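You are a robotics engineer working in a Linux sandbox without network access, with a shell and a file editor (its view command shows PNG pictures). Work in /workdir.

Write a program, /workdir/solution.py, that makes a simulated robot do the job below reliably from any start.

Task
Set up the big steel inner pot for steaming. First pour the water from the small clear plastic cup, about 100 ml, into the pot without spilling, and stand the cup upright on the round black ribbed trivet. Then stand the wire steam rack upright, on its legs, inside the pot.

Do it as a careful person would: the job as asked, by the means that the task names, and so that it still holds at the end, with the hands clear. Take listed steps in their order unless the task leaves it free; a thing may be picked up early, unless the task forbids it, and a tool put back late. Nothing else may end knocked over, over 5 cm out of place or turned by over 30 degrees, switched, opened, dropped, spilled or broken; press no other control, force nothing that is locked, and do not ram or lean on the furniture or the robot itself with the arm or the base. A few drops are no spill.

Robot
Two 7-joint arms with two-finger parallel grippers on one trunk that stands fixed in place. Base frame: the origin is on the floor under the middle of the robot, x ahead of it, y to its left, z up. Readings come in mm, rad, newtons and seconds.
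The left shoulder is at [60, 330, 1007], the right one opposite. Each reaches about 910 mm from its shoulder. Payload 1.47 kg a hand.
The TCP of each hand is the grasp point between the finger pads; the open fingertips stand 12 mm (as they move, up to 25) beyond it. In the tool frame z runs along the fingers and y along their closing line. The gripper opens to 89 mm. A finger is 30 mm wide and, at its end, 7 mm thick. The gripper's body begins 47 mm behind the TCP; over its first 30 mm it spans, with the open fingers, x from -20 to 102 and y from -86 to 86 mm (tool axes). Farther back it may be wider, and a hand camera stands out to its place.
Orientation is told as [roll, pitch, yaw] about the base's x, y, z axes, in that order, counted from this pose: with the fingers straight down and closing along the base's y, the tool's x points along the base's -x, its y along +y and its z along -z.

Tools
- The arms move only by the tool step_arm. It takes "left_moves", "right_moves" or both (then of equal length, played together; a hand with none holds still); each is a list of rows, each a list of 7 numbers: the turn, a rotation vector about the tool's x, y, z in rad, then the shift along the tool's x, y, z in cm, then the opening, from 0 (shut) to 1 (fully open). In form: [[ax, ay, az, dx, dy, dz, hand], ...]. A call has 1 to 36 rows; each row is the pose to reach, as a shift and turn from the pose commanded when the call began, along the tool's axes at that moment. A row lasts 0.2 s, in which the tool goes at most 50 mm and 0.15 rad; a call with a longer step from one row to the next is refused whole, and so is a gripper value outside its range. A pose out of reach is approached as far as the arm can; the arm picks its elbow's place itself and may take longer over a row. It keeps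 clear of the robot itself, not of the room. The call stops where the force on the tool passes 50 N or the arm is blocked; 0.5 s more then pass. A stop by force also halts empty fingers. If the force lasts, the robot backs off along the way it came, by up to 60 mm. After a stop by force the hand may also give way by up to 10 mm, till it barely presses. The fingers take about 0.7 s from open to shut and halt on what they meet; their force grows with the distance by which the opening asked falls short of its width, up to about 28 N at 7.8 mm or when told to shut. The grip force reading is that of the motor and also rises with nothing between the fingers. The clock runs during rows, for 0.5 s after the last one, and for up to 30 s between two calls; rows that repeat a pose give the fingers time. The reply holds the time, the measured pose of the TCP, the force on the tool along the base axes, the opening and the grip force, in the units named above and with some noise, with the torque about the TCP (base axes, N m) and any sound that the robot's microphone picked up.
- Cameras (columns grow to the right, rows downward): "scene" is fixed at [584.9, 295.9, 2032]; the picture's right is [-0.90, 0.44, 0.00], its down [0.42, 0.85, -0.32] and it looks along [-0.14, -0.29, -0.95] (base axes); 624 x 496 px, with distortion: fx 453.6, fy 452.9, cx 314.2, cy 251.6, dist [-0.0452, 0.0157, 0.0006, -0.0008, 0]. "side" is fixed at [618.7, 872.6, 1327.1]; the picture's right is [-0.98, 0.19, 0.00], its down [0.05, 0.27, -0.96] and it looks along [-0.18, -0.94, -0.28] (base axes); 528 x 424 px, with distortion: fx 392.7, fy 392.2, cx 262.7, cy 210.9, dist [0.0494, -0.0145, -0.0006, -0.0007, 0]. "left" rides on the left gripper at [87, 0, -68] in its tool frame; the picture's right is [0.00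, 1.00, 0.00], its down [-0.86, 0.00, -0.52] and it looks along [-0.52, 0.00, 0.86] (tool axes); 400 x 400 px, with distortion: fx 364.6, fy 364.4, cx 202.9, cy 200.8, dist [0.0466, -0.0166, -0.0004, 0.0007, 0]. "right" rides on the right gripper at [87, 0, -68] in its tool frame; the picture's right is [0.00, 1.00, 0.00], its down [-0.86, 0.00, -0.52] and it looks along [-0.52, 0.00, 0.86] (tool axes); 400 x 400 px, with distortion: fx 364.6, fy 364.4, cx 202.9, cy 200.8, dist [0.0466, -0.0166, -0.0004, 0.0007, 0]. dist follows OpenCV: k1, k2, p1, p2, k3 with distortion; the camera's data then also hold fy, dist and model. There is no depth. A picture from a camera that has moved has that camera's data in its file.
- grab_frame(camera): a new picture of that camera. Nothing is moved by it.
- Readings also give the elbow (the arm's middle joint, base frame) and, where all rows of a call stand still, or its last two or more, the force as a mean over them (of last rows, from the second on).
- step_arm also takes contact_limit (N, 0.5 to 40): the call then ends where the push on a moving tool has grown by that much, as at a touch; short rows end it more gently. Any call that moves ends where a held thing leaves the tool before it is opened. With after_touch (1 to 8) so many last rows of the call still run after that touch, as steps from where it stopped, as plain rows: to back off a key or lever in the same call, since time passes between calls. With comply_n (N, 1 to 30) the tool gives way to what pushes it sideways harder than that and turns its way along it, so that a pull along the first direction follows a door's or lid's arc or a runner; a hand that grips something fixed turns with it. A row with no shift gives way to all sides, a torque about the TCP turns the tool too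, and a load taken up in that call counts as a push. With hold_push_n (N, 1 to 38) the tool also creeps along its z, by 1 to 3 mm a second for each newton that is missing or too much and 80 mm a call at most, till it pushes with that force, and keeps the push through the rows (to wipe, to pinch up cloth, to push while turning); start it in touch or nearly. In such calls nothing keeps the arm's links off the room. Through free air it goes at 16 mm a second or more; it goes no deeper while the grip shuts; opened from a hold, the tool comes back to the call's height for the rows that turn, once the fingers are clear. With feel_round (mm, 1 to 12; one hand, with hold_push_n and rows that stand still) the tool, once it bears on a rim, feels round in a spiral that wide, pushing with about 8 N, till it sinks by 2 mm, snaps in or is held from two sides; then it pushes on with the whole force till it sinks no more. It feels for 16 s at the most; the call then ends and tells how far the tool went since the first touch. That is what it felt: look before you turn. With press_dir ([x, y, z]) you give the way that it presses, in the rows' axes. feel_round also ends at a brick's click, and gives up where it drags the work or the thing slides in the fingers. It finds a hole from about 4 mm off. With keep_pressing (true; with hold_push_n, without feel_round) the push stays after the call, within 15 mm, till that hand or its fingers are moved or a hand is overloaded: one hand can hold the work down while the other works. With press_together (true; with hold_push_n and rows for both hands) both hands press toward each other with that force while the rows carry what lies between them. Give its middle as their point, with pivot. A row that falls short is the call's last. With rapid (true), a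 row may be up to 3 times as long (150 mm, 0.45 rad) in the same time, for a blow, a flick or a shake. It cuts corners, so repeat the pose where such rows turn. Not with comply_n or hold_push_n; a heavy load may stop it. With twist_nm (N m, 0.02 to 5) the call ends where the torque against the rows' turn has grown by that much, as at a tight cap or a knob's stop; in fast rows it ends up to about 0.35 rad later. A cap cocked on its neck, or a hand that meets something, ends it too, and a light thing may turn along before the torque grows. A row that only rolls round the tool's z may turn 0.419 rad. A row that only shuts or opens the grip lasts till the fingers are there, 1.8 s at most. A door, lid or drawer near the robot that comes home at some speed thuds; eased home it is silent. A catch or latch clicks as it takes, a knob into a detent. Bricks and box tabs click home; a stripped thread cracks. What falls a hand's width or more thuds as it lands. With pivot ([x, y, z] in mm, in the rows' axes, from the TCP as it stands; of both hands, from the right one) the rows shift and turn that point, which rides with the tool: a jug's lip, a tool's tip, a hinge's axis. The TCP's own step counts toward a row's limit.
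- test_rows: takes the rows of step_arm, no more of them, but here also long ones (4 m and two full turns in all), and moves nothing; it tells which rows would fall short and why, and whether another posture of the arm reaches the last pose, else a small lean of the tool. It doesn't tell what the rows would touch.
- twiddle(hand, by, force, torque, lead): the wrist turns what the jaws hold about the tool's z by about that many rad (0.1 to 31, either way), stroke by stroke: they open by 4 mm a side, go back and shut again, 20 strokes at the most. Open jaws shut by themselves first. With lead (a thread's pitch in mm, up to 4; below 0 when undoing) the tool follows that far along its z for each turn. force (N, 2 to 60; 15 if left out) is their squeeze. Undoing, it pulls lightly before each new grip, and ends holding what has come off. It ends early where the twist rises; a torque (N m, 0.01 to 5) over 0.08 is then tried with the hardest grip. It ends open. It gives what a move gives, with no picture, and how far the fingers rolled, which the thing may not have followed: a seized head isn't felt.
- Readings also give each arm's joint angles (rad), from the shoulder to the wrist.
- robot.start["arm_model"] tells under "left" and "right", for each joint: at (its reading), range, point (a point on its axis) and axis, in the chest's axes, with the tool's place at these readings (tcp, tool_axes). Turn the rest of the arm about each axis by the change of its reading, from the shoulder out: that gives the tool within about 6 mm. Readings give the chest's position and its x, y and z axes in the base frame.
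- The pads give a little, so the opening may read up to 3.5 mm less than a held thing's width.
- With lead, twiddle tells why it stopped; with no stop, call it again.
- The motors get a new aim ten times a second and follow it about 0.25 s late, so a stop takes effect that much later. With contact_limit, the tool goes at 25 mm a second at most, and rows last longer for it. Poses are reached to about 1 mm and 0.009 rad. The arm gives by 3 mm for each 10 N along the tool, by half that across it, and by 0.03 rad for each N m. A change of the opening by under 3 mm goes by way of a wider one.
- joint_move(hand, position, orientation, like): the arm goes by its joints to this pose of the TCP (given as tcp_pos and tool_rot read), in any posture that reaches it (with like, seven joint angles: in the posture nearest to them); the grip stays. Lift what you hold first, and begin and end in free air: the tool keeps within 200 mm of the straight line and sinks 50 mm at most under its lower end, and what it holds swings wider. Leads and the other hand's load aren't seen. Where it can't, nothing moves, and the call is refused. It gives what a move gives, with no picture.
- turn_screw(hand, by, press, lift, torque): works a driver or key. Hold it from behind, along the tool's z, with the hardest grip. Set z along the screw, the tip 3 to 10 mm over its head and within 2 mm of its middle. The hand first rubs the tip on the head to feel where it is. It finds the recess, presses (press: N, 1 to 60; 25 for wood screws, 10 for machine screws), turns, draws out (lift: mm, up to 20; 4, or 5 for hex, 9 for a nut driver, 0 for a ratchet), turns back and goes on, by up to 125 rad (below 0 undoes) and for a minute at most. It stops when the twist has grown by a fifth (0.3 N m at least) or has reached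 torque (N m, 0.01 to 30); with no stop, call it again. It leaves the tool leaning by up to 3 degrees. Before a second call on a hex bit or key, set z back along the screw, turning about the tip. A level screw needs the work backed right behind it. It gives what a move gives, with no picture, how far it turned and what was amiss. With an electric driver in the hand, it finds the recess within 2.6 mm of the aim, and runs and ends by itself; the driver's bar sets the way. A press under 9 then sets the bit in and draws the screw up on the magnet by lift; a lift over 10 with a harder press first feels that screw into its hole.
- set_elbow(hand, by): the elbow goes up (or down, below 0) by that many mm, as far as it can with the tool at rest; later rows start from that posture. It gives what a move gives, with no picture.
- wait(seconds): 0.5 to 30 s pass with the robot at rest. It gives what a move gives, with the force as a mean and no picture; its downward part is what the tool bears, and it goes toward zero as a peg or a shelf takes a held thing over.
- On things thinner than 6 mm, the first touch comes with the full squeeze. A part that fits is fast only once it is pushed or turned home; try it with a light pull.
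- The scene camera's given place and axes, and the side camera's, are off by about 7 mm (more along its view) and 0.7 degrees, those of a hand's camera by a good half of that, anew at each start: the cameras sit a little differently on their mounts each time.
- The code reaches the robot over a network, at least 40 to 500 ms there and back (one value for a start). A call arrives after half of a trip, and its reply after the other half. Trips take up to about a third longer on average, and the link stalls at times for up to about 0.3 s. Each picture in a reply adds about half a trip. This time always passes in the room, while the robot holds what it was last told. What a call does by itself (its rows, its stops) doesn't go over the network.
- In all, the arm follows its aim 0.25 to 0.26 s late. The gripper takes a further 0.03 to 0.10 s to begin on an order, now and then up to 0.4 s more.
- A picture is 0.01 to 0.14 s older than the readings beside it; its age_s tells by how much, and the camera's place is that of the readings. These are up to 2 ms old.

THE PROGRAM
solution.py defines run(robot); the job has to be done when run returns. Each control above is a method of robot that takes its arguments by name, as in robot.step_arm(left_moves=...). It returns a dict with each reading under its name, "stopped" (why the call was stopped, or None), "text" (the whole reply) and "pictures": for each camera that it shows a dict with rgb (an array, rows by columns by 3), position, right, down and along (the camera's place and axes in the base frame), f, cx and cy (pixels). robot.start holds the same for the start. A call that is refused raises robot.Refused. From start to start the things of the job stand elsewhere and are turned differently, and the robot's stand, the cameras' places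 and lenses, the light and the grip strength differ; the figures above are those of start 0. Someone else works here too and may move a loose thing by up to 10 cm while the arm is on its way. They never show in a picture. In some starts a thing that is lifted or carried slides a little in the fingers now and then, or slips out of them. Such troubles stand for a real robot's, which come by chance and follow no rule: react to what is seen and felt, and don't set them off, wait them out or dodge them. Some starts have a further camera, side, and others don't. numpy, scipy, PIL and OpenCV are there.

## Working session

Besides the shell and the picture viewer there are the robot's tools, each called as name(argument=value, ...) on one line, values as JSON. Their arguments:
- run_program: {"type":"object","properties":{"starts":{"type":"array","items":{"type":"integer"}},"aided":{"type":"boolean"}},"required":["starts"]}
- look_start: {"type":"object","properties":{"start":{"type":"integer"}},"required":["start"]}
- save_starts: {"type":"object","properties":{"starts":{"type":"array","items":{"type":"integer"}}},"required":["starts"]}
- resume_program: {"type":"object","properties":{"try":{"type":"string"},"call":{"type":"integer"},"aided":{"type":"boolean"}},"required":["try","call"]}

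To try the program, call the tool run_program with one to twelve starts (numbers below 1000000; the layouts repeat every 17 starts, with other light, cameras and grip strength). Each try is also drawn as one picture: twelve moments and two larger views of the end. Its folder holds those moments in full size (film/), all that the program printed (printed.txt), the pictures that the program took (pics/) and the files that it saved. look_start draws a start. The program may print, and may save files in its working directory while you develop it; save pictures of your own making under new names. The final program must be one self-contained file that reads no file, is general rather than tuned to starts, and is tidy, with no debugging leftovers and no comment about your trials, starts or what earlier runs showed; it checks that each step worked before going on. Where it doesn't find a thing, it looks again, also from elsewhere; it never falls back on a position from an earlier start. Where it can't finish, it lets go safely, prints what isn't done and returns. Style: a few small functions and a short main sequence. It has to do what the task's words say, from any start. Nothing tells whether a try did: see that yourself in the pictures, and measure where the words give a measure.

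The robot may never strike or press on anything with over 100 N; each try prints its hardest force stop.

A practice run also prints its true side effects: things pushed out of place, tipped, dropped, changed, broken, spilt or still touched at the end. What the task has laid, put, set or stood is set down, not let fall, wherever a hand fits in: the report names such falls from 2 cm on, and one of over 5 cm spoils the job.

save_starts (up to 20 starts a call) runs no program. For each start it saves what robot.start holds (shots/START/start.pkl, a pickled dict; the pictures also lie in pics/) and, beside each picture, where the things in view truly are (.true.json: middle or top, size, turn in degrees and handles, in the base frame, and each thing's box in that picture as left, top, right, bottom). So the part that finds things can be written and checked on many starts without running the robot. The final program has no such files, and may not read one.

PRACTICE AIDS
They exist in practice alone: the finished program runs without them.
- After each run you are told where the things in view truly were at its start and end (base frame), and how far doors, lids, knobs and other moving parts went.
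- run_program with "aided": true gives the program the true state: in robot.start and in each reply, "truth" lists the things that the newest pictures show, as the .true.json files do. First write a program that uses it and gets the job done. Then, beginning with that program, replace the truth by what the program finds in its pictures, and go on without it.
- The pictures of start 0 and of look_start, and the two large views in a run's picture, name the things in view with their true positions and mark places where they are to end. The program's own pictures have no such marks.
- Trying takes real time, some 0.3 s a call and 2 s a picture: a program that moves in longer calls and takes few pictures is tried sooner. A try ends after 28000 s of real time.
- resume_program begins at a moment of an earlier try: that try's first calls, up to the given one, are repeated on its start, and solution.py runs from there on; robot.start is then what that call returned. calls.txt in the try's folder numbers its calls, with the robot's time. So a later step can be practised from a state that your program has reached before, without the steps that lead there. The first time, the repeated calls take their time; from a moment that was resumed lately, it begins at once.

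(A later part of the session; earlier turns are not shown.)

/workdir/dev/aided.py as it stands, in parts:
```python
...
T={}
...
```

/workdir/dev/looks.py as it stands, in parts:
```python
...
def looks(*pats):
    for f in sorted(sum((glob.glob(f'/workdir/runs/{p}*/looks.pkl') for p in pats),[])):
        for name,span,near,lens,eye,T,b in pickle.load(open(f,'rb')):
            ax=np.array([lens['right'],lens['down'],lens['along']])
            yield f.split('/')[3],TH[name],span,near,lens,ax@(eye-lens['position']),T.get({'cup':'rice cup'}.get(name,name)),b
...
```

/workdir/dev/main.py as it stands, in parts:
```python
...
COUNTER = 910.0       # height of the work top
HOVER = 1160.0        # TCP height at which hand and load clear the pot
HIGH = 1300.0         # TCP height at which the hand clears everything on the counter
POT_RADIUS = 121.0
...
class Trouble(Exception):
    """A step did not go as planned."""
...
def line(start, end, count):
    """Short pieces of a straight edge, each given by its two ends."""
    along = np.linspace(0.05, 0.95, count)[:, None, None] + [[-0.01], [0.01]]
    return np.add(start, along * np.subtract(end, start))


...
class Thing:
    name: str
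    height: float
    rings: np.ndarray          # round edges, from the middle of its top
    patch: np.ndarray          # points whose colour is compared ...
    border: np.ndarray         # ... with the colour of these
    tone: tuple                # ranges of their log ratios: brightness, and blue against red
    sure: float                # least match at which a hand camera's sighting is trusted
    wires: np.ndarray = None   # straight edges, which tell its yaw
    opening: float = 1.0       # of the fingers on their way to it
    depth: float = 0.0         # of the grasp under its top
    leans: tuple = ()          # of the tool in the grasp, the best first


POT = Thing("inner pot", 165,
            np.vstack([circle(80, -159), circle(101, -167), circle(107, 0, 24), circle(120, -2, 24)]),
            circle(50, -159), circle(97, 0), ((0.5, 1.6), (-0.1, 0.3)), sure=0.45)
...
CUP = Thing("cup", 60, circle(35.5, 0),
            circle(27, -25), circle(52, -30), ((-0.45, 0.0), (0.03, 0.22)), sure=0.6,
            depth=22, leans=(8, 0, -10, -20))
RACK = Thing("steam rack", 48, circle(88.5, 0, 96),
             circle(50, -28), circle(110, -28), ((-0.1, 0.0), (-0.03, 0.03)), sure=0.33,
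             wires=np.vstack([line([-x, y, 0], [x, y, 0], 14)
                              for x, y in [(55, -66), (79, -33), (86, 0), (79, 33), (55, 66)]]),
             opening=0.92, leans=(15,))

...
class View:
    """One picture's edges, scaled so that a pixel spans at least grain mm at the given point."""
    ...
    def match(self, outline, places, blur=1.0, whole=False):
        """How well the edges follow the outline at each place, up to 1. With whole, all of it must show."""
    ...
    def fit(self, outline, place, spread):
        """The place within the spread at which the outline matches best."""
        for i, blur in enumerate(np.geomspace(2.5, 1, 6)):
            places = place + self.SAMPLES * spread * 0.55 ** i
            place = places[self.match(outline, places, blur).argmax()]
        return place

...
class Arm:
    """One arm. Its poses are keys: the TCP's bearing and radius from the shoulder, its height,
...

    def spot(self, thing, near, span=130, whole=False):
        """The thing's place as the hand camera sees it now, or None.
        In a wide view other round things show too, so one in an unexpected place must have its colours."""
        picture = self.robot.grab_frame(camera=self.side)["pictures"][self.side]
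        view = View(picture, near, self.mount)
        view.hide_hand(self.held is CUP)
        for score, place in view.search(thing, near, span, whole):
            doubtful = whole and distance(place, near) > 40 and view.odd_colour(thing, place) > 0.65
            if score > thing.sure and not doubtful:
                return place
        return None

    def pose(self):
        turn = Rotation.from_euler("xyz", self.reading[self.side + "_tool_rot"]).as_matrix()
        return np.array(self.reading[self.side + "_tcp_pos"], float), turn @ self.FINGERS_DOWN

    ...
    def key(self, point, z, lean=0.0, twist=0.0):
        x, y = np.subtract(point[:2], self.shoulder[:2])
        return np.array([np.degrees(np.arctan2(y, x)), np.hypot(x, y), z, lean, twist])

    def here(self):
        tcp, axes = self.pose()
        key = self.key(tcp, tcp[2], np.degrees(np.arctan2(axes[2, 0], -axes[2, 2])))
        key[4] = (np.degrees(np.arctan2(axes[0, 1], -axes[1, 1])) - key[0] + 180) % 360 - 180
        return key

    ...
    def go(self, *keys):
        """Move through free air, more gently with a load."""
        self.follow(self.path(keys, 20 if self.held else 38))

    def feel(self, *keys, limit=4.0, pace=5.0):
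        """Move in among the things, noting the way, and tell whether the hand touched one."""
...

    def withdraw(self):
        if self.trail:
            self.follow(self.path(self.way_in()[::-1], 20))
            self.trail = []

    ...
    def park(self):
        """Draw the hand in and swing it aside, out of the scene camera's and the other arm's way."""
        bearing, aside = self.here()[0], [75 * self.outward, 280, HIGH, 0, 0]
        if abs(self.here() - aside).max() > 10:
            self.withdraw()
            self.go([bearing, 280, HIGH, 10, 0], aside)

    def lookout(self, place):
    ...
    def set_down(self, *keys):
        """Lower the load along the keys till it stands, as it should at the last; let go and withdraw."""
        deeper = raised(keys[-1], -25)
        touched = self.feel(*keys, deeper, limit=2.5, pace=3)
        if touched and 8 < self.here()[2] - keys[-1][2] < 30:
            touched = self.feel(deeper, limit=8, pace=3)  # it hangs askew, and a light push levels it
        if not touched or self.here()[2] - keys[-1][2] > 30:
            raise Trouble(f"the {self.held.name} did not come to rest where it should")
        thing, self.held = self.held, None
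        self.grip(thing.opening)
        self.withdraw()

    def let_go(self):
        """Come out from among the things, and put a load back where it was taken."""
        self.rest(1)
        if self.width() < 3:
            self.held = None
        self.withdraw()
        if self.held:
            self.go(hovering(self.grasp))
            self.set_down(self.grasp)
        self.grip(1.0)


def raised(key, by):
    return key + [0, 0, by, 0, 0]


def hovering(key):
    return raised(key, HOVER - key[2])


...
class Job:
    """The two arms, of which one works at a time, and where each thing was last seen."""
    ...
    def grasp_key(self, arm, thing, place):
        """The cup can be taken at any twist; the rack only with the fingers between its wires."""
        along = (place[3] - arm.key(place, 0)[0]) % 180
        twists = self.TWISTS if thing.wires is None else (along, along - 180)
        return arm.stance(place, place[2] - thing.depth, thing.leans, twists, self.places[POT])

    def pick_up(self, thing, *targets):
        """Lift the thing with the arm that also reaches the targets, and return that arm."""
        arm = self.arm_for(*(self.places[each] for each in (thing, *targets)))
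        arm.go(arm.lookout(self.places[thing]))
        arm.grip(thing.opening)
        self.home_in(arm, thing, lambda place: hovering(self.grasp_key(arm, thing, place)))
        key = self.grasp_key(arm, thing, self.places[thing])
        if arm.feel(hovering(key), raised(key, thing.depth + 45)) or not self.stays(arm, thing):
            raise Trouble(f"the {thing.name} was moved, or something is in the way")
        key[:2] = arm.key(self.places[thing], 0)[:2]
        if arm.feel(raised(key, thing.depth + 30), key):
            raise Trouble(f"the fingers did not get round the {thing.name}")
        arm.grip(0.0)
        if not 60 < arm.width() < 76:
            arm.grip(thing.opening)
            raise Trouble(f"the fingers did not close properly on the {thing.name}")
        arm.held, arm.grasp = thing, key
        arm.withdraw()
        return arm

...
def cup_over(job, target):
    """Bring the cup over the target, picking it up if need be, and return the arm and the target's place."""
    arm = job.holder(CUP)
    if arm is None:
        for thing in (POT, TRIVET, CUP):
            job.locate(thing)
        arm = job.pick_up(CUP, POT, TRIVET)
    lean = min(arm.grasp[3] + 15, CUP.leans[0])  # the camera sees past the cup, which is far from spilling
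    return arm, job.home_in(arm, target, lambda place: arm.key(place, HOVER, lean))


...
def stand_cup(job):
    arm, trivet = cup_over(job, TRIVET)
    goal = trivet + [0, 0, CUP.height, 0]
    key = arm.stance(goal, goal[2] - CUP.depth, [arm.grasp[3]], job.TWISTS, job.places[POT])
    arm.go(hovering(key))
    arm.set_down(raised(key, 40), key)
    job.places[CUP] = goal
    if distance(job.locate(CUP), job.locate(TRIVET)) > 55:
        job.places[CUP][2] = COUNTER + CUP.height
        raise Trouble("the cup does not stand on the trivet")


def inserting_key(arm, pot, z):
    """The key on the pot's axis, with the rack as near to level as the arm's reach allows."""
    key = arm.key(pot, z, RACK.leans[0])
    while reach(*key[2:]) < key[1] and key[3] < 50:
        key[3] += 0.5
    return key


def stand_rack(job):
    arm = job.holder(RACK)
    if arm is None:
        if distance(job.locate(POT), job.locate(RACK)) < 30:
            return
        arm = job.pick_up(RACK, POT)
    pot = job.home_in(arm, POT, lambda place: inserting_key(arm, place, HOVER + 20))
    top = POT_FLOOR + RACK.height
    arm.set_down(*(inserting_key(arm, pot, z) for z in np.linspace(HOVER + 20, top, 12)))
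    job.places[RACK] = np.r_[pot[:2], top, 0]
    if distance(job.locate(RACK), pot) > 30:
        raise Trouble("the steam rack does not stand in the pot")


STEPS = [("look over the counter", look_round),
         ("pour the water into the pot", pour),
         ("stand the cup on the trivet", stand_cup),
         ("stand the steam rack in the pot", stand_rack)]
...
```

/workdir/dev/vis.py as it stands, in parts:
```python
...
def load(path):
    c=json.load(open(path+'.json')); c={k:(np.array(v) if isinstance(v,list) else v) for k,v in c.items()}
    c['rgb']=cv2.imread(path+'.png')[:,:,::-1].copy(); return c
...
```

View /tmp/a.png

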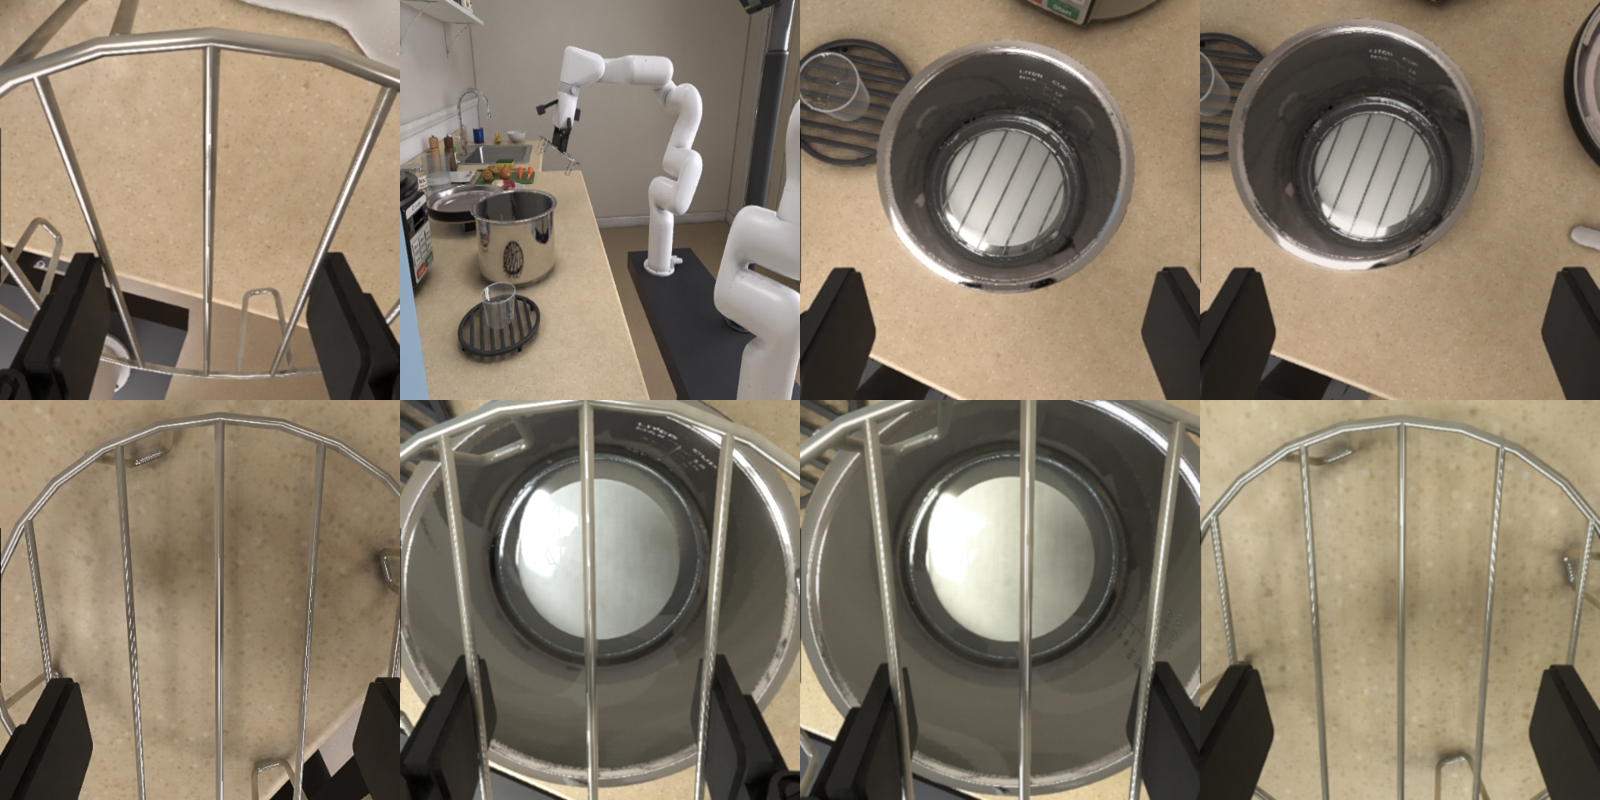

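```bash
cd /workdir/dev; cp main.py main_v13.py; grep -n -i "rack" aided.py | head -12; python3 - <<'E'
s=open('main.py').read()
def rep(a,b,n=1):
    global s
    assert s.count(a)==n,(a,s.count(a))
    s=s.replace(a,b)
rep('''HOVER = 1160.0        # TCP height at which hand and load clear the pot
''','')
rep('''    leans: tuple = ()          # of the tool in the grasp, the best first
''','''    leans: tuple = ()          # of the tool in the grasp, the best first
    hover: float = 0.0         # TCP height at which it clears the pot, however it hangs in the fingers
''')
rep("depth=22, leans=(8, 0, -10, -20))","depth=22, leans=(8, 0, -10, -20), hover=1160)")
rep("opening=0.92, leans=(15,))","opening=0.92, depth=15, leans=(15,), hover=1210)")
rep('''def hovering(key):
    return raised(key, HOVER - key[2])
''','''def hovering(key, thing):
    return raised(key, thing.hover - key[2])
''')
rep("self.go(hovering(self.grasp))","self.go(hovering(self.grasp, self.held))")
rep("hovering(self.grasp_key(arm, thing, place)))","hovering(self.grasp_key(arm, thing, place), thing))")
rep("arm.feel(hovering(key), raised","arm.feel(hovering(key, thing), raised")
rep("arm.key(place, HOVER, lean)","arm.key(place, CUP.hover, lean)")
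rep("arm.go(hovering(key))","arm.go(hovering(key, CUP))")
rep("inserting_key(arm, place, HOVER + 20))","inserting_key(arm, place, RACK.hover))")
rep("np.linspace(HOVER + 20, top, 12)","np.linspace(RACK.hover, top - RACK.depth, 12)")
open('main.py','w').write(s)
E
cat > inh.py <<'E'


_H=[]
_f2=Arm.follow
def _g(self,path,**kw):
    r=_f2(self,path,**kw)
    if self.held:
        q=self.robot.grab_frame(camera=self.side); t=[t for t in q['truth'] if t['name']==_NAMES.get(self.held.name,self.held.name) and 'centre' in t]
        tcp,axes=self.pose()
        if t:
            t=t[0]; print('    HELD',self.held.name,(axes.T@(np.array(t['centre'])-tcp)).round(1),'tilt',t.get('tilt'),'lean %.0f'%self.here()[3],'z %.0f'%tcp[2],t.get('foot_top_z'))
            _H.append((self.held.name,q['pictures'][self.side],self.mount,tcp,axes,t)); _pk.dump(_H,open('held.pkl','wb'))
    return r
Arm.follow=_g
E
cat main.py tail.py inh.py > ../solution.py
```

```text
56:        if 'centre' in t and t['name'] in('rice cup','inner pot','trivet','steam rack'):
106:    a=min(arms,key=lambda a:max(a.polar(at('steam rack',0))[1]+60,a.polar(at('inner pot',0))[1]))
108:    k=a.key(at('steam rack',1200),25); k[1]=max(k[1]-30,280); a.go(k); shot(robot,'rack1',a.side)
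111:        k=a.key(at('steam rack',z),lean); k[4]=(T['steam rack']['yaw']-k[0]+90)%180-90; return k
112:    a.go(rk(1100,G)); shot(robot,'rack2',a.side)
113:    hover(robot,a,'steam rack','rack3',lambda:rk(1005,G))
114:    k=rk(958,G); a.go(k,contact_limit=4); shot(robot,'rack4',a.side)
115:    a.weigh(); a.set(0); shot(robot,'rack5',a.side)
116:    k[2]+=25; a.go(k,mm=10); a.weigh(); shot(robot,'rack6',a.side)
```

run_program(starts=[6180,107,105,109,103], aided=true)

```text
start 6180: the program ran to its end; ended at 221 s after 76 calls; force stops 0; side effects: none; picture: runs/016_start6180/film.png
truly, at the start (base frame, mm): rice cup middle [425.0, 307.0, 940.0], turned 75.0 degrees; inner pot middle [600.0, -80.0, 992.0], turned -90.0 degrees; trivet middle [618.0, 162.0, 919.0], turned -77.0 degrees; steam rack middle [413.0, -440.0, 935.0], turned -160.0 degrees; inner pot top [600.0, -80.0, 914.0], turned -90.0 degrees
truly, at the end (base frame, mm): rice cup middle [617.0, 161.0, 958.0], turned 61.0 degrees; inner pot middle [600.0, -80.0, 992.0], turned -90.0 degrees; trivet middle [618.0, 162.0, 919.0], turned -77.0 degrees; steam rack middle [602.0, -78.0, 939.0], turned -155.0 degrees; inner pot top [600.0, -80.0, 914.0], turned -90.0 degrees
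truly, parts that move: plus key slides from 0 (shut) to 2 (open) mm: -0 at the start, -0 to -0 on the way, -0 at the end; minus key slides from 0 (shut) to 2 (open) mm: -0 at the start, -0 to -0 on the way, -0 at the end; steam key slides from 0 (shut) to 2 (open) mm: -0 at the start, -0 to -0 on the way, -0 at the end; meat key slides from 0 (shut) to 2 (open) mm: -0 at the start, -0 to -0 on the way, -0 at the end; rice key slides from 0 (shut) to 2 (open) mm: -0 at the start, -0 to -0 on the way, -0 at the end; warm key slides from 0 (shut) to 2 (open) mm: -0 at the start, -0 to -0 on the way, -0 at the end; box near outer flap turns from 0 (shut) to 150 (open) degrees: 6.4 at the start, 6.4 to 6.4 on the way, 6.4 at the end; slow key slides from 0 (shut) to 2 (open) mm: -0 at the start, -0 to -0 on the way, -0 at the end

start 107: the program ran to its end; ended at 268 s after 91 calls; force stops 0; side effects: none; picture: runs/016_start107/film.png
truly, at the start (base frame, mm): rice cup middle [498.0, 352.0, 940.0], turned 83.0 degrees; inner pot middle [594.0, -65.0, 992.0], turned -176.0 degrees; trivet middle [620.0, 190.0, 919.0], turned -90.0 degrees; steam rack middle [422.0, -411.0, 935.0], turned 107.0 degrees; inner pot top [594.0, -65.0, 914.0], turned -176.0 degrees
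truly, at the end (base frame, mm): rice cup middle [619.0, 190.0, 958.0], turned 63.0 degrees; inner pot middle [594.0, -65.0, 992.0], turned -176.0 degrees; trivet middle [620.0, 190.0, 919.0], turned -90.0 degrees; steam rack middle [593.0, -65.0, 939.0], turned -154.0 degrees; inner pot top [594.0, -65.0, 914.0], turned -176.0 degrees
truly, parts that move: plus key slides from 0 (shut) to 2 (open) mm: -0 at the start, -0 to -0 on the way, -0 at the end; minus key slides from 0 (shut) to 2 (open) mm: -0 at the start, -0 to -0 on the way, -0 at the end; steam key slides from 0 (shut) to 2 (open) mm: -0 at the start, -0 to -0 on the way, -0 at the end; meat key slides from 0 (shut) to 2 (open) mm: -0 at the start, -0 to -0 on the way, -0 at the end; box near outer flap turns from 0 (shut) to 150 (open) degrees: 6.4 at the start, 6.4 to 6.4 on the way, 6.4 at the end; box front inner flap turns from 0 (shut) to 150 (open) degrees: -0 at the start, -0 to -0 on the way, -0 at the end; rice key slides from 0 (shut) to 2 (open) mm: -0 at the start, -0 to -0 on the way, -0 at the end; warm key slides from 0 (shut) to 2 (open) mm: -0 at the start, -0 to -0 on the way, -0 at the end

start 105: the program ran to its end; ended at 252 s after 74 calls; force stops 0; side effects: none; picture: runs/016_start105/film.png
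truly, at the start (base frame, mm): rice cup middle [402.0, 402.0, 940.0], turned -160.0 degrees; inner pot middle [600.0, -30.0, 992.0], turned -90.0 degrees; trivet middle [588.0, 210.0, 919.0], turned 86.0 degrees; steam rack middle [443.0, -466.0, 935.0], turned -156.0 degrees; inner pot top [600.0, -30.0, 914.0], turned -90.0 degrees
truly, at the end (base frame, mm): rice cup middle [590.0, 211.0, 958.0], turned 167.0 degrees; inner pot middle [600.0, -30.0, 992.0], turned -90.0 degrees; trivet middle [588.0, 210.0, 919.0], turned 86.0 degrees; steam rack middle [600.0, -29.0, 939.0], turned -151.0 degrees; inner pot top [600.0, -30.0, 914.0], turned -90.0 degrees
truly, parts that move: plus key slides from 0 (shut) to 2 (open) mm: -0 at the start, -0 to -0 on the way, -0 at the end; minus key slides from 0 (shut) to 2 (open) mm: -0 at the start, -0 to -0 on the way, -0 at the end; steam key slides from 0 (shut) to 2 (open) mm: -0 at the start, -0 to -0 on the way, -0 at the end; meat key slides from 0 (shut) to 2 (open) mm: -0 at the start, -0 to -0 on the way, -0 at the end; rice key slides from 0 (shut) to 2 (open) mm: -0 at the start, -0 to -0 on the way, -0 at the end; warm key slides from 0 (shut) to 2 (open) mm: -0 at the start, -0 to -0 on the way, -0 at the end; slow key slides from 0 (shut) to 2 (open) mm: -0 at the start, -0 to -0 on the way, -0 at the end; sear key slides from 0 (shut) to 2 (open) mm: -0 at the start, -0 to -0 on the way, -0 at the end

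start 109: the program ran to its end; ended at 255 s after 89 calls; force stops 0; side effects: none; picture: runs/016_start109/film.png
truly, at the start (base frame, mm): rice cup middle [237.0, 198.0, 940.0], turned -7.0 degrees; inner pot middle [450.0, -130.0, 992.0], turned -90.0 degrees; trivet middle [461.0, 125.0, 919.0], turned 92.0 degrees; steam rack middle [294.0, -452.0, 935.0], turned 176.0 degrees; inner pot top [450.0, -130.0, 914.0], turned -90.0 degrees; minus key middle [691.0, -34.0, 1068.0], slid to -0.0 (shut 0.0, open 2.0)
truly, at the end (base frame, mm): rice cup middle [461.0, 126.0, 958.0], turned 1.0 degrees; inner pot middle [450.0, -130.0, 992.0], turned -90.0 degrees; trivet middle [461.0, 125.0, 919.0], turned 92.0 degrees; steam rack middle [449.0, -129.0, 939.0], turned -153.0 degrees; inner pot top [450.0, -130.0, 914.0], turned -90.0 degrees; glass lid middle [310.0, 500.0, 935.0], turned -90.0 degrees
truly, parts that move: minus key slides from 0 (shut) to 2 (open) mm: -0 at the start, -0 to -0 on the way, -0 at the end; plus key slides from 0 (shut) to 2 (open) mm: -0 at the start, -0 to -0 on the way, -0 at the end; steam key slides from 0 (shut) to 2 (open) mm: -0 at the start, -0 to -0 on the way, -0 at the end; meat key slides from 0 (shut) to 2 (open) mm: -0 at the start, -0 to -0 on the way, -0 at the end; rice key slides from 0 (shut) to 2 (open) mm: -0 at the start, -0 to -0 on the way, -0 at the end; warm key slides from 0 (shut) to 2 (open) mm: -0 at the start, -0 to -0 on the way, -0 at the end; slow key slides from 0 (shut) to 2 (open) mm: -0 at the start, -0 to -0 on the way, -0 at the end; sear key slides from 0 (shut) to 2 (open) mm: -0 at the start, -0 to -0 on the way, -0 at the end

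start 103: the program ran to its end; ended at 266 s after 91 calls; force stops 0; side effects: none; picture: runs/016_start103/film.png
truly, at the start (base frame, mm): rice cup middle [471.0, 254.0, 940.0], turned -81.0 degrees; inner pot middle [719.0, 9.0, 992.0], turned 89.0 degrees; trivet middle [670.0, 240.0, 919.0], turned -90.0 degrees; steam rack middle [514.0, -428.0, 935.0], turned 175.0 degrees; inner pot top [719.0, 9.0, 914.0], turned 89.0 degrees
truly, at the end (base frame, mm): rice cup middle [672.0, 241.0, 958.0], turned -79.0 degrees; inner pot middle [719.0, 9.0, 992.0], turned 89.0 degrees; trivet middle [670.0, 240.0, 919.0], turned -90.0 degrees; steam rack middle [720.0, 10.0, 939.0], turned -153.0 degrees; inner pot top [719.0, 9.0, 914.0], turned 89.0 degrees
truly, parts that move: minus key slides from 0 (shut) to 2 (open) mm: -0 at the start, -0 to -0 on the way, -0 at the end; plus key slides from 0 (shut) to 2 (open) mm: -0 at the start, -0 to -0 on the way, -0 at the end; rice key slides from 0 (shut) to 2 (open) mm: -0 at the start, -0 to -0 on the way, -0 at the end; meat key slides from 0 (shut) to 2 (open) mm: -0 at the start, -0 to -0 on the way, -0 at the end; steam key slides from 0 (shut) to 2 (open) mm: -0 at the start, -0 to -0 on the way, -0 at the end; sear key slides from 0 (shut) to 2 (open) mm: -0 at the start, -0 to -0 on the way, -0 at the end; slow key slides from 0 (shut) to 2 (open) mm: -0 at the start, -0 to -0 on the way, -0 at the end; top drawer unit drawer slides from 0 (shut) to 475 (open) mm: 0 at the start, 0 to 0 on the way, 0 at the end
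```

```bash
cd /workdir; cp dev/main.py solution.py; for s in 6180 107 105 109 103; do echo == $s; grep -E "HELD cup" runs/016_start$s/printed.txt | cut -c14-60 | tr '\n' ';' | sed 's/  */ /g'; echo; grep -E "HELD steam|Trouble|^r.*stopped|see inner pot 130|see steam rack 130" runs/016_start$s/printed.txt | cut -c1-110 | tail -n +2; done
```

```text
== 6180
[-0.3 0. 6.2] tilt 2 lean 8 z 1162 [1125.0, ;[-0.3 -0.1 5.4] tilt 3 lean 8 z 1159 [1122.0, ;[-0.5 0.1 6.4] tilt 102 lean 108 z 1190 [1143;[-0.8 -0.1 5.8] tilt 3 lean 8 z 1159 [1121.0, ;[-0.8 -0.1 -1.5] tilt 3 lean 8 z 1160 [1128.0, ;[-0.3 -0.6 -0.9] tilt 3 lean 8 z 1160 [1129.0, ;[-0.7 -0.3 -1. ] tilt 3 lean 8 z 958 [927.0, 99;
  see steam rack 130 0.52/0.16 [ 414 -440  958   20] moved 1 ERR [0.9 0.4] 
  see steam rack 130 0.62/0.39 [ 413 -440  958   20] moved 1 ERR [-0.2  0.1] 
    HELD steam rack [-1.1  0.2  8.3] tilt 1 lean 15 z 1208 [1174.0, 1226.0]
    HELD steam rack [-1.6  2.2  9.5] tilt 5 lean 15 z 1210 [1167.0, 1233.0]
  see inner pot 130 0.62/0.24 [ 601  -79 1075    0] moved 1 ERR [0.6 1.5] 
r 206.6 n 99 [ 25 596 922  15   0] off [ 0.1  0.6 33.6  0.1 -0.3] w 69.2 stopped in row 23 (right hand): the f
    HELD steam rack [-2.   1.8  9.4] tilt 5 lean 15 z 956 [914.0, 978.0]
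r 208.5 n 14 [ 25 596 922  15   0] off [ 0.   1.1 29.8  0.   0.1] w 69.2 stopped in row 6 (right hand): the fo
    HELD steam rack [-2.3  1.3  8.5] tilt 3 lean 15 z 952 [912.0, 974.0]
== 107
[-2.3 0.4 8.6] tilt 0 lean 8 z 1160 [1121.0, ;[-1.7 0.7 8.4] tilt 0 lean 8 z 1162 [1124.0, ;[-1.5 -0.1 0.5] tilt 100 lean 108 z 1189 [1141;[-1.6 -0.6 0.9] tilt 0 lean 8 z 1162 [1131.0, ;[-1.7 -0.1 -4.2] tilt 1 lean 8 z 1159 [1132.0, ;[-2. 0.2 -3.1] tilt 1 lean 8 z 1160 [1133.0, ;[-2. -0. -3.4] tilt 1 lean 8 z 955 [928.0, 98;
  see steam rack 130 0.65/0.30 [ 422 -410  958  -72] moved 1 ERR [0.1 1. ] 
  see steam rack 130 0.55/0.18 [ 436 -485  958  -75] moved 76 ERR [-0.7 -0.2] 
Trouble: the steam rack was moved, or something is in the way
  see steam rack 130 0.64/0.26 [ 437 -485  958  -71] moved 0 ERR [-0.4 -0.4] 
  see steam rack 130 0.60/0.34 [ 437 -485  958  -72] moved 0 ERR [-0.1  0.2] 
    HELD steam rack [-2.3  0.8  9.9] tilt 3 lean 15 z 1210 [1171.0, 1229.0]
    HELD steam rack [-3.   1.3 10.2] tilt 2 lean 15 z 1210 [1170.0, 1228.0]
  see inner pot 130 0.63/0.30 [ 593  -66 1075    0] moved 1 ERR [-1.  -0.6] 
r 252.4 n 99 [ 26 595 922  15   0] off [ 0.2  0.8 36.9 -0.2  0.1] w 68.8 stopped in row 22 (right hand): the f
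    HELD steam rack [-2.9  2.8 10.5] tilt 6 lean 15 z 959 [913.0, 982.0]
r 254.7 n 15 [ 26 595 922  15   0] off [-0.   1.6 33.4  0.1 -0.2] w 69.4 stopped in row 6 (right hand): the fo
    HELD steam rack [-3.8  1.3  8.7] tilt 5 lean 15 z 955 [911.0, 980.0]
== 105
[-1.8 0.7 8.4] tilt 1 lean 8 z 1160 [1121.0, ;[-1.1 -0.2 7.7] tilt 1 lean 8 z 1158 [1119.0, ;[-1.7 0. 8.5] tilt 100 lean 108 z 1189 [1145;[-2.5 0.4 7.4] tilt 1 lean 8 z 1158 [1120.0, ;[-1.2 0.2 0.9] tilt 2 lean 8 z 1160 [1128.0, ;[-0.8 0.3 0.8] tilt 2 lean 8 z 1160 [1128.0, ;[-0.7 0.1 0.6] tilt 1 lean 8 z 959 [928.0, 98;
  see steam rack 130 0.56/0.23 [ 442 -467  958   22] moved 1 ERR [-1.4 -0.6] 
  see steam rack 130 0.61/0.37 [ 442 -466  958   24] moved 0 ERR [-1.1 -0.4] 
    HELD steam rack [-1.9 -0.1  8.5] tilt 1 lean 15 z 1211 [1175.0, 1230.0]
    HELD steam rack [-1.9 -0.8  9.9] tilt 3 lean 15 z 1207 [1166.0, 1228.0]
  see inner pot 130 0.61/0.35 [ 599  -30 1075    0] moved 0 ERR [-1.   0.3] 
r 236.9 n 100 [ 29 617 922  15   0] off [-0.1  1.3 32.3  0.3  0.3] w 69.3 stopped in row 24 (right hand): the 
    HELD steam rack [-2.3 -2.  10.1] tilt 4 lean 15 z 954 [914.0, 975.0]
== 109
[0.7 1.2 9.8] tilt 2 lean 8 z 1160 [1118.0, 118;[0.3 1.1 9.9] tilt 2 lean 8 z 1159 [1117.0, 118;[ 0.1 1.2 10.7] tilt 100 lean 108 z 1191 [1141;[ 0.4 0.9 10.6] tilt 2 lean 8 z 1158 [1117.0, ;[ 0.5 1.1 10.8] tilt 2 lean 8 z 1161 [1119.0, ;[-0.2 0.9 10.3] tilt 2 lean 8 z 1160 [1119.0, ;[ 0.6 1.1 10. ] tilt 2 lean 8 z 969 [927.0, 99;
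  see steam rack 130 0.63/0.23 [ 291 -452  958   -3] moved 0 ERR [-3.3  0.3] 
  see steam rack 130 0.69/0.25 [ 343 -483  958   -7] moved 60 ERR [-3.  0.] 
Trouble: the steam rack was moved, or something is in the way
  see steam rack 130 0.64/0.24 [ 342 -484  958   -6] moved 2 ERR [-3.8 -0.7] 
  see steam rack 130 0.69/0.21 [ 344 -483  958   -4] moved 2 ERR [-1.7  0.4] 
    HELD steam rack [-1.  -0.6  7.7] tilt 0 lean 15 z 1212 [1178.0, 1230.0]
    HELD steam rack [-0.1 -0.2  8. ] tilt 0 lean 15 z 1208 [1175.0, 1226.0]
  see inner pot 130 0.63/0.38 [ 448 -130 1075    0] moved 0 ERR [-2.4 -0. ] 
r 242.7 n 100 [ 27 436 922  15   0] off [-0.   0.4 24.5  0.   0.1] w 68.9 stopped in row 26 (right hand): the 
    HELD steam rack [-0.7 -0.3  7.6] tilt 0 lean 15 z 946 [914.0, 964.0]
== 103
[-0.9 0.4 8.9] tilt 0 lean 8 z 1160 [1121.0, ;[-0.6 -0.1 8.9] tilt 1 lean 8 z 1161 [1122.0, ;[-0.7 0. 8.6] tilt 100 lean 108 z 1189 [1141;[-0.4 -0.5 8.4] tilt 0 lean 8 z 1160 [1122.0, ;[ 0.1 -0.2 8.4] tilt 0 lean 8 z 1160 [1121.0, ;[ 0. -0.3 8.4] tilt 0 lean 8 z 1160 [1121.0, ;[-0.9 0.1 8.6] tilt 0 lean 8 z 967 [928.0, 98;
  see steam rack 130 0.60/0.27 [ 514 -430  958   -5] moved 2 ERR [ 0.2 -2. ] 
  see steam rack 130 0.51/0.20 [ 507 -342  958   -5] moved 88 ERR [-0.2 -0.7] 
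Trouble: the steam rack was moved, or something is in the way
  see steam rack 130 0.59/0.21 [ 508 -342  958   -7] moved 1 ERR [ 0.8 -1.1] 
  see steam rack 130 0.70/0.19 [ 507 -341  958   -6] moved 1 ERR [-0.1 -0.2] 
    HELD steam rack [-2.7 -0.1  8.9] tilt 1 lean 15 z 1211 [1176.0, 1228.0]
    HELD steam rack [-1.7 -0.1  8.5] tilt 23 lean 38 z 1209 [1143.0, 1258.0]
  see inner pot 130 0.62/0.37 [ 719    9 1075    0] moved 1 ERR [-0.2  0. ] 
r 241.9 n 100 [ 27 741 922  15   0] off [ 0.   1.4 26.3  0.1 -0.3] w 69.2 stopped in row 26 (right hand): the 
    HELD steam rack [-2.4 -0.1  9. ] tilt 0 lean 15 z 948 [914.0, 964.0]
```

```bash
cd /workdir/dev; cat > inh_t.py <<'E'
import json
from looks import *
def test(pic,mount,tcp,axes,grain):
    yaw=np.degrees(np.arctan2(axes[1,0],axes[0,0]))
    place=np.r_[tcp+[0,0,RACK.depth],yaw]
    v=View(pic,place,mount,grain)
    wires=np.vstack([line([15,y,0],[70,y,0],20) for y in(-33,0,33)])
    seen=v.fit(wires,place,[0,5,15,4]) if 0 else v.fit(wires,place,[5,5,15,4])
    return '%.2f slide %.0f'%(v.match(wires,seen[None])[0],place[2]-seen[2])
def pose(pic):
    r,d,a=(np.array(pic[k]) for k in('right','down','along'))
    axes=np.array([-0.856*d-0.517*a,r,-0.517*d+0.856*a]).T
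    return np.array(pic['position'])-axes@[87,0,-68],axes
G=(0.9,1.3,1.8)
for f in sorted(glob.glob('/workdir/runs/016*/held.pkl')):
    for name,pic,mount,tcp,axes,t in pickle.load(open(f,'rb')):
        if name!='cup' and tcp[2]>1200: print(f.split('/')[3],t['tilt'],[test(pic,mount,tcp,axes,g) for g in G])
print('depth 0')
for run,th,span,near,lens,mount,t,b in looks('011'):
    if th is POT and span==130 and lens['position'][2]>1250:
        print(run,[test(lens,mount,*pose(lens),g) for g in G])
pic=json.load(open('/workdir/runs/015_start6180/pics/092_right.json')); pic['rgb']=cv2.imread('/workdir/runs/015_start6180/pics/092_right.png')[:,:,::-1]
pic['position']=np.array(pic['position'])
print('askew',[test(pic,np.zeros(3),*pose(pic),g) for g in G])
E
python3 inh_t.py
```

```text
016_start103 1 ['0.79 slide 1', '0.68 slide 2', '0.50 slide 3']
016_start103 23 ['0.43 slide -19', '0.37 slide -20', '0.30 slide -15']
016_start105 1 ['0.80 slide -0', '0.72 slide -0', '0.65 slide 0']
016_start105 3 ['0.66 slide 1', '0.55 slide 4', '0.43 slide 4']
016_start107 3 ['0.75 slide -1', '0.71 slide 2', '0.63 slide -4']
016_start107 2 ['0.60 slide 2', '0.45 slide 3', '0.34 slide 5']
016_start109 0 ['0.81 slide -2', '0.72 slide -1', '0.61 slide -2']
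016_start109 0 ['0.68 slide 1', '0.59 slide 1', '0.47 slide 2']
016_start6180 1 ['0.79 slide 1', '0.65 slide -0', '0.58 slide -1']
016_start6180 5 ['0.66 slide 4', '0.52 slide 5', '0.41 slide 5']
depth 0
011_start102 ['0.68 slide 13', '0.62 slide 12', '0.47 slide 13']
011_start103 ['0.57 slide 4', '0.52 slide 5', '0.43 slide 7']
011_start104 ['0.65 slide 17', '0.50 slide 20', '0.37 slide 22']
011_start105 ['0.66 slide 12', '0.55 slide 15', '0.44 slide 18']
011_start106 ['0.64 slide 17', '0.53 slide 17', '0.43 slide 18']
011_start107 ['0.67 slide 19', '0.57 slide 20', '0.45 slide 21']
011_start108 ['0.68 slide 13', '0.55 slide 17', '0.45 slide 19']
011_start109 ['0.68 slide 15', '0.56 slide 19', '0.42 slide 20']
011_start110 ['0.62 slide 18', '0.49 slide 20', '0.44 slide 21']
011_start111 ['0.68 slide 14', '0.56 slide 18', '0.43 slide 20']
011_start112 ['0.68 slide 13', '0.52 slide 17', '0.42 slide 19']
011_start113 ['0.64 slide 15', '0.54 slide 15', '0.43 slide 16']
askew ['0.56 slide 11', '0.50 slide 13', '0.35 slide 15']
```

```bash
cd /workdir/dev; python3 - <<'E'
s=open('inh_t.py').read()
a=s.index('    wires=np.vstack'); b=s.index('def pose')
s=s[:a]+'''    out=[]
    for tilt in range(-50,51,10):
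        wires=np.vstack([line([15,y,0],[70,y,0],20) for y in(-33,0,33)])@Rotation.from_euler('y',tilt,degrees=True).as_matrix()
        seen=v.fit(wires,place,[4,4,25,4]); out.append((v.match(wires,seen[None])[0],tilt,place[2]-seen[2]))
    return '%.2f tilt %d slide %.0f (level %.2f)'%(*max(out),out[5][0])
'''+s[b:]
s=s.replace('G=(0.9,1.3,1.8)','G=(0.9,1.2)')
open('inh_t.py','w').write(s)
E
time python3 inh_t.py
```

```text
016_start103 1 ['0.79 tilt 0 slide 1 (level 0.79)', '0.68 tilt 0 slide 2 (level 0.68)']
016_start103 23 ['0.55 tilt -50 slide 44 (level 0.45)', '0.54 tilt -50 slide 48 (level 0.38)']
016_start105 1 ['0.80 tilt 0 slide 0 (level 0.80)', '0.77 tilt 0 slide -0 (level 0.77)']
016_start105 3 ['0.65 tilt 0 slide 3 (level 0.65)', '0.57 tilt 0 slide 4 (level 0.57)']
016_start107 3 ['0.80 tilt -10 slide -8 (level 0.78)', '0.76 tilt 30 slide 6 (level 0.73)']
016_start107 2 ['0.60 tilt 0 slide 2 (level 0.60)', '0.47 tilt 0 slide 3 (level 0.47)']
016_start109 0 ['0.82 tilt 40 slide -4 (level 0.80)', '0.78 tilt 40 slide -3 (level 0.75)']
016_start109 0 ['0.68 tilt 0 slide 1 (level 0.68)', '0.60 tilt 0 slide 1 (level 0.60)']
016_start6180 1 ['0.78 tilt 0 slide 2 (level 0.78)', '0.73 tilt 50 slide -5 (level 0.70)']
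016_start6180 5 ['0.66 tilt 0 slide 4 (level 0.66)', '0.54 tilt 0 slide 5 (level 0.54)']
depth 0
011_start102 ['0.68 tilt 10 slide 21 (level 0.67)', '0.61 tilt 0 slide 12 (level 0.61)']
011_start103 ['0.66 tilt 20 slide 20 (level 0.56)', '0.58 tilt 20 slide 20 (level 0.50)']
011_start104 ['0.64 tilt 0 slide 19 (level 0.64)', '0.53 tilt 0 slide 20 (level 0.53)']
011_start105 ['0.66 tilt 0 slide 12 (level 0.66)', '0.56 tilt 0 slide 16 (level 0.56)']
011_start106 ['0.64 tilt 0 slide 17 (level 0.64)', '0.56 tilt 0 slide 17 (level 0.56)']
011_start107 ['0.67 tilt 0 slide 19 (level 0.67)', '0.59 tilt 0 slide 19 (level 0.59)']
011_start108 ['0.68 tilt 0 slide 14 (level 0.68)', '0.58 tilt 0 slide 17 (level 0.58)']
011_start109 ['0.68 tilt 0 slide 15 (level 0.68)', '0.56 tilt 0 slide 18 (level 0.56)']
011_start110 ['0.62 tilt 0 slide 18 (level 0.62)', '0.53 tilt 10 slide 29 (level 0.52)']
011_start111 ['0.68 tilt 0 slide 14 (level 0.68)', '0.56 tilt 0 slide 17 (level 0.56)']
011_start112 ['0.68 tilt 0 slide 13 (level 0.68)', '0.57 tilt 0 slide 17 (level 0.57)']
011_start113 ['0.65 tilt 0 slide 15 (level 0.65)', '0.57 tilt 0 slide 16 (level 0.57)']
askew ['0.77 tilt 20 slide 32 (level 0.56)', '0.69 tilt 20 slide 33 (level 0.53)']
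real	0m6.217s
user	0m5.540s
sys	0m0.158s
```

```bash
cd /workdir/dev; python3 - <<'E'
s=open('main.py').read()
def rep(a,b,n=1):
    global s
    assert s.count(a)==n,(a,s.count(a))
    s=s.replace(a,b)
rep('''    def spot(self, thing, near, span=130, whole=False):
''','''    def look(self, point):
        return View(self.robot.grab_frame(camera=self.side)["pictures"][self.side], point, self.mount)

    def spot(self, thing, near, span=130, whole=False):
''')
rep('''        picture = self.robot.grab_frame(camera=self.side)["pictures"][self.side]
        view = View(picture, near, self.mount)
''','''        view = self.look(near)
''')
rep('''        """Move through free air, more gently with a load."""
''','''        """Move through free air, more gently with a load."""
        self.withdraw()
''')
rep('''            self.withdraw()
            self.go([bearing, 280, HIGH, 10, 0], aside)
''','''            self.go([bearing, 280, HIGH, 10, 0], aside)
''')
rep('''    def withdraw(self):
''','''    def withdraw(self):
        """Come out from among the things by the way that led in."""
''')
rep('''        if touched and 8 < self.here()[2] - keys[-1][2] < 30:
''','''        if touched and 8 < self.here()[2] - keys[-1][2] < 90:
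''')
rep('''        if not touched or self.here()[2] - keys[-1][2] > 30:
''','''        if not touched or self.here()[2] - keys[-1][2] > 45:
''')
rep('''def stand_rack(job):
''','''def rack_slide(arm):
    """How far the lifted rack has slid toward the fingertips, told by its middle wires, level or askew."""
    tcp, axes = arm.pose()
    place = np.r_[tcp + [0, 0, RACK.depth], np.degrees(np.arctan2(axes[1, 0], axes[0, 0]))]
    view, sightings = arm.look(place), []
    for slope in (-0.45, 0, 0.45):
        wires = np.vstack([line([15, y, 15 * slope], [70, y, 70 * slope], 20) for y in (-33, 0, 33)])
        seen = view.fit(wires, place, [4, 4, 25, 4])
        sightings.append((view.match(wires, seen[None])[0], place[2] - seen[2]))
    return max(sightings)[1]


def stand_rack(job):
''')
rep('''        arm = job.pick_up(RACK, POT)
''','''        arm = job.pick_up(RACK, POT)
        if rack_slide(arm) > 24:
            raise Trouble("the steam rack has slid to the fingertips")
''')
open('main.py','w').write(s)
s=open('inh_t.py').read()
a=s.index('def test'); b=s.index('def pose')
s=s[:a]+'''def test(pic,mount,tcp,axes,g):
    class A:
        pose=lambda s:(tcp,axes)
        look=lambda s,p:View(pic,p,mount)
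    return round(float(rack_slide(A())))
'''+s[b:]
s=s.replace('G=(0.9,1.2)','G=(0.9,)')
open('inh_t.py','w').write(s)
E
python3 inh_t.py | tr '\n' ';'
```

```text
016_start103 1 [1];016_start103 23 [3];016_start105 1 [0];016_start105 3 [3];016_start107 3 [2];016_start107 2 [2];016_start109 0 [-1];016_start109 0 [1];016_start6180 1 [2];016_start6180 5 [4];depth 0;011_start102 [12];011_start103 [23];011_start104 [19];011_start105 [12];011_start106 [17];011_start107 [19];011_start108 [14];011_start109 [15];011_start110 [18];011_start111 [14];011_start112 [13];011_start113 [15];askew [11];
```

```bash
cd /workdir/dev; cat >> inh_t.py <<'E'
tcp,axes=pose(pic)
place = np.r_[tcp + [0, 0, RACK.depth], np.degrees(np.arctan2(axes[1, 0], axes[0, 0]))]
view=View(pic,place)
for x0,x1 in((15,70),(10,55)):
  for slope in (0,0.2,0.3,0.4,0.5,0.6,0.7):
    wires = np.vstack([line([x0, y, x0 * slope], [x1, y, x1 * slope], 20) for y in (-33, 0, 33)])
    o=[]
    for d in (0,15,30):
        seen = view.fit(wires, place-[0,0,d,0], [4, 4, 25, 4]); o.append('%.2f %d'%(view.match(wires, seen[None])[0], place[2] - seen[2]))
    print(x0,x1,slope,o)
E
python3 inh_t.py | tail -14
```

```text
15 70 0 ['0.56 11', '0.56 11', '0.56 10']
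15 70 0.2 ['0.66 28', '0.66 28', '0.67 29']
15 70 0.3 ['0.73 30', '0.74 31', '0.74 31']
15 70 0.4 ['0.78 33', '0.78 35', '0.78 35']
15 70 0.5 ['0.55 -1', '0.82 39', '0.83 40']
15 70 0.6 ['0.54 -5', '0.85 44', '0.85 45']
15 70 0.7 ['0.55 -2', '0.83 46', '0.85 48']
10 55 0 ['0.61 24', '0.60 23', '0.58 22']
10 55 0.2 ['0.71 27', '0.70 27', '0.71 28']
10 55 0.3 ['0.75 28', '0.76 31', '0.76 31']
10 55 0.4 ['0.79 32', '0.79 32', '0.78 35']
10 55 0.5 ['0.82 36', '0.83 39', '0.83 39']
10 55 0.6 ['0.53 -8', '0.85 40', '0.85 41']
10 55 0.7 ['0.54 -6', '0.84 42', '0.84 44']
```

```bash
cd /workdir/dev; python3 - <<'E'
s=open('main.py').read()
a=s.index('def rack_slide(arm):'); b=s.index('def stand_rack(job):')
s=s[:a]+'''def rack_sag(arm):
    """How far under the TCP the lifted rack hangs, told by its middle wires, be they level or askew."""
    tcp, axes = arm.pose()
    place = np.r_[tcp, np.degrees(np.arctan2(axes[1, 0], axes[0, 0]))]
    view, sightings = arm.look(place), []
    for slope in (-0.4, 0, 0.4):
        wires = np.vstack([line([10, y, 10 * slope], [55, y, 55 * slope], 20) for y in (-33, 0, 33)])
        seen = view.fit(wires, place, [4, 4, 30, 4])
        sightings.append((view.match(wires, seen[None])[0], tcp[2] - seen[2]))
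    return max(sightings)[1]


'''+s[b:]
s=s.replace('rack_slide(arm) > 24','rack_sag(arm) > 9')
open('main.py','w').write(s)
s=open('inh_t.py').read()
s=s[:s.index('tcp,axes=pose(pic)\nplace')].replace('rack_slide','rack_sag')
open('inh_t.py','w').write(s)
E
python3 inh_t.py | tr '\n' ';'
cat > fault2.py <<'E'


# rack only; the first grasp is made at the very fingertips, and off-centre
STEPS[:]=[STEPS[0],STEPS[3]]
_n=[0]
_gk=Job.grasp_key
def _k(self,arm,thing,place):
    k=_gk(self,arm,thing,place)
    return raised(k,29) if _n[0]==0 else k
Job.grasp_key=_k
_sag=rack_sag
def rack_sag(arm):
    s=_sag(arm); print('  SAG',round(s,1))
    if _n[0]==0: arm.grasp=raised(arm.grasp,-29)
    _n[0]+=1
    return s
E
cat main.py tail.py inh.py fault2.py > ../solution.py
```

```text
016_start103 1 [-14];016_start103 23 [-15];016_start105 1 [-13];016_start105 3 [-14];016_start107 3 [-12];016_start107 2 [-13];016_start109 0 [-17];016_start109 0 [-14];016_start6180 1 [-14];016_start6180 5 [-11];depth 0;011_start102 [-2];011_start103 [6];011_start104 [3];011_start105 [-3];011_start106 [-2];011_start107 [4];011_start108 [1];011_start109 [0];011_start110 [-1];011_start111 [-1];011_start112 [-2];011_start113 [0];askew [19];
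```

run_program(starts=[6180,105], aided=true)

```text
start 6180: the program ran to its end; ended at 212 s after 80 calls; force stops 0; side effects: none; picture: runs/017_start6180/film.png
truly, at the start (base frame, mm): rice cup middle [425.0, 307.0, 940.0], turned 75.0 degrees; inner pot middle [600.0, -80.0, 992.0], turned -90.0 degrees; trivet middle [618.0, 162.0, 919.0], turned -77.0 degrees; steam rack middle [413.0, -440.0, 935.0], turned -160.0 degrees; inner pot top [600.0, -80.0, 914.0], turned -90.0 degrees
truly, at the end (base frame, mm): rice cup middle [425.0, 307.0, 940.0], turned 75.0 degrees; inner pot middle [600.0, -80.0, 992.0], turned -90.0 degrees; trivet middle [618.0, 162.0, 919.0], turned -77.0 degrees; steam rack middle [602.0, -79.0, 939.0], turned -155.0 degrees; inner pot top [600.0, -80.0, 914.0], turned -90.0 degrees
truly, parts that move: plus key slides from 0 (shut) to 2 (open) mm: -0 at the start, -0 to -0 on the way, -0 at the end; minus key slides from 0 (shut) to 2 (open) mm: -0 at the start, -0 to -0 on the way, -0 at the end; steam key slides from 0 (shut) to 2 (open) mm: -0 at the start, -0 to -0 on the way, -0 at the end; meat key slides from 0 (shut) to 2 (open) mm: -0 at the start, -0 to -0 on the way, -0 at the end; rice key slides from 0 (shut) to 2 (open) mm: -0 at the start, -0 to -0 on the way, -0 at the end; warm key slides from 0 (shut) to 2 (open) mm: -0 at the start, -0 to -0 on the way, -0 at the end; left pan cupboard door turns from 0 (shut) to 108 (open) degrees: 0 at the start, 0 to 0 on the way, 0 at the end; slow key slides from 0 (shut) to 2 (open) mm: -0 at the start, -0 to -0 on the way, -0 at the end

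start 105: the program ran to its end; ended at 202 s after 62 calls; force stops 0; side effects: none; picture: runs/017_start105/film.png
truly, at the start (base frame, mm): rice cup middle [402.0, 402.0, 940.0], turned -160.0 degrees; inner pot middle [600.0, -30.0, 992.0], turned -90.0 degrees; trivet middle [588.0, 210.0, 919.0], turned 86.0 degrees; steam rack middle [443.0, -466.0, 935.0], turned -156.0 degrees; inner pot top [600.0, -30.0, 914.0], turned -90.0 degrees
truly, at the end (base frame, mm): rice cup middle [402.0, 402.0, 940.0], turned -160.0 degrees; inner pot middle [600.0, -30.0, 992.0], turned -90.0 degrees; trivet middle [588.0, 210.0, 919.0], turned 86.0 degrees; steam rack middle [600.0, -29.0, 939.0], turned -151.0 degrees; inner pot top [600.0, -30.0, 914.0], turned -90.0 degrees
truly, parts that move: plus key slides from 0 (shut) to 2 (open) mm: -0 at the start, -0 to -0 on the way, -0 at the end; minus key slides from 0 (shut) to 2 (open) mm: -0 at the start, -0 to -0 on the way, -0 at the end; steam key slides from 0 (shut) to 2 (open) mm: -0 at the start, -0 to -0 on the way, -0 at the end; meat key slides from 0 (shut) to 2 (open) mm: -0 at the start, -0 to -0 on the way, -0 at the end; rice key slides from 0 (shut) to 2 (open) mm: -0 at the start, -0 to -0 on the way, -0 at the end; warm key slides from 0 (shut) to 2 (open) mm: -0 at the start, -0 to -0 on the way, -0 at the end; slow key slides from 0 (shut) to 2 (open) mm: -0 at the start, -0 to -0 on the way, -0 at the end; sear key slides from 0 (shut) to 2 (open) mm: -0 at the start, -0 to -0 on the way, -0 at the end
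```

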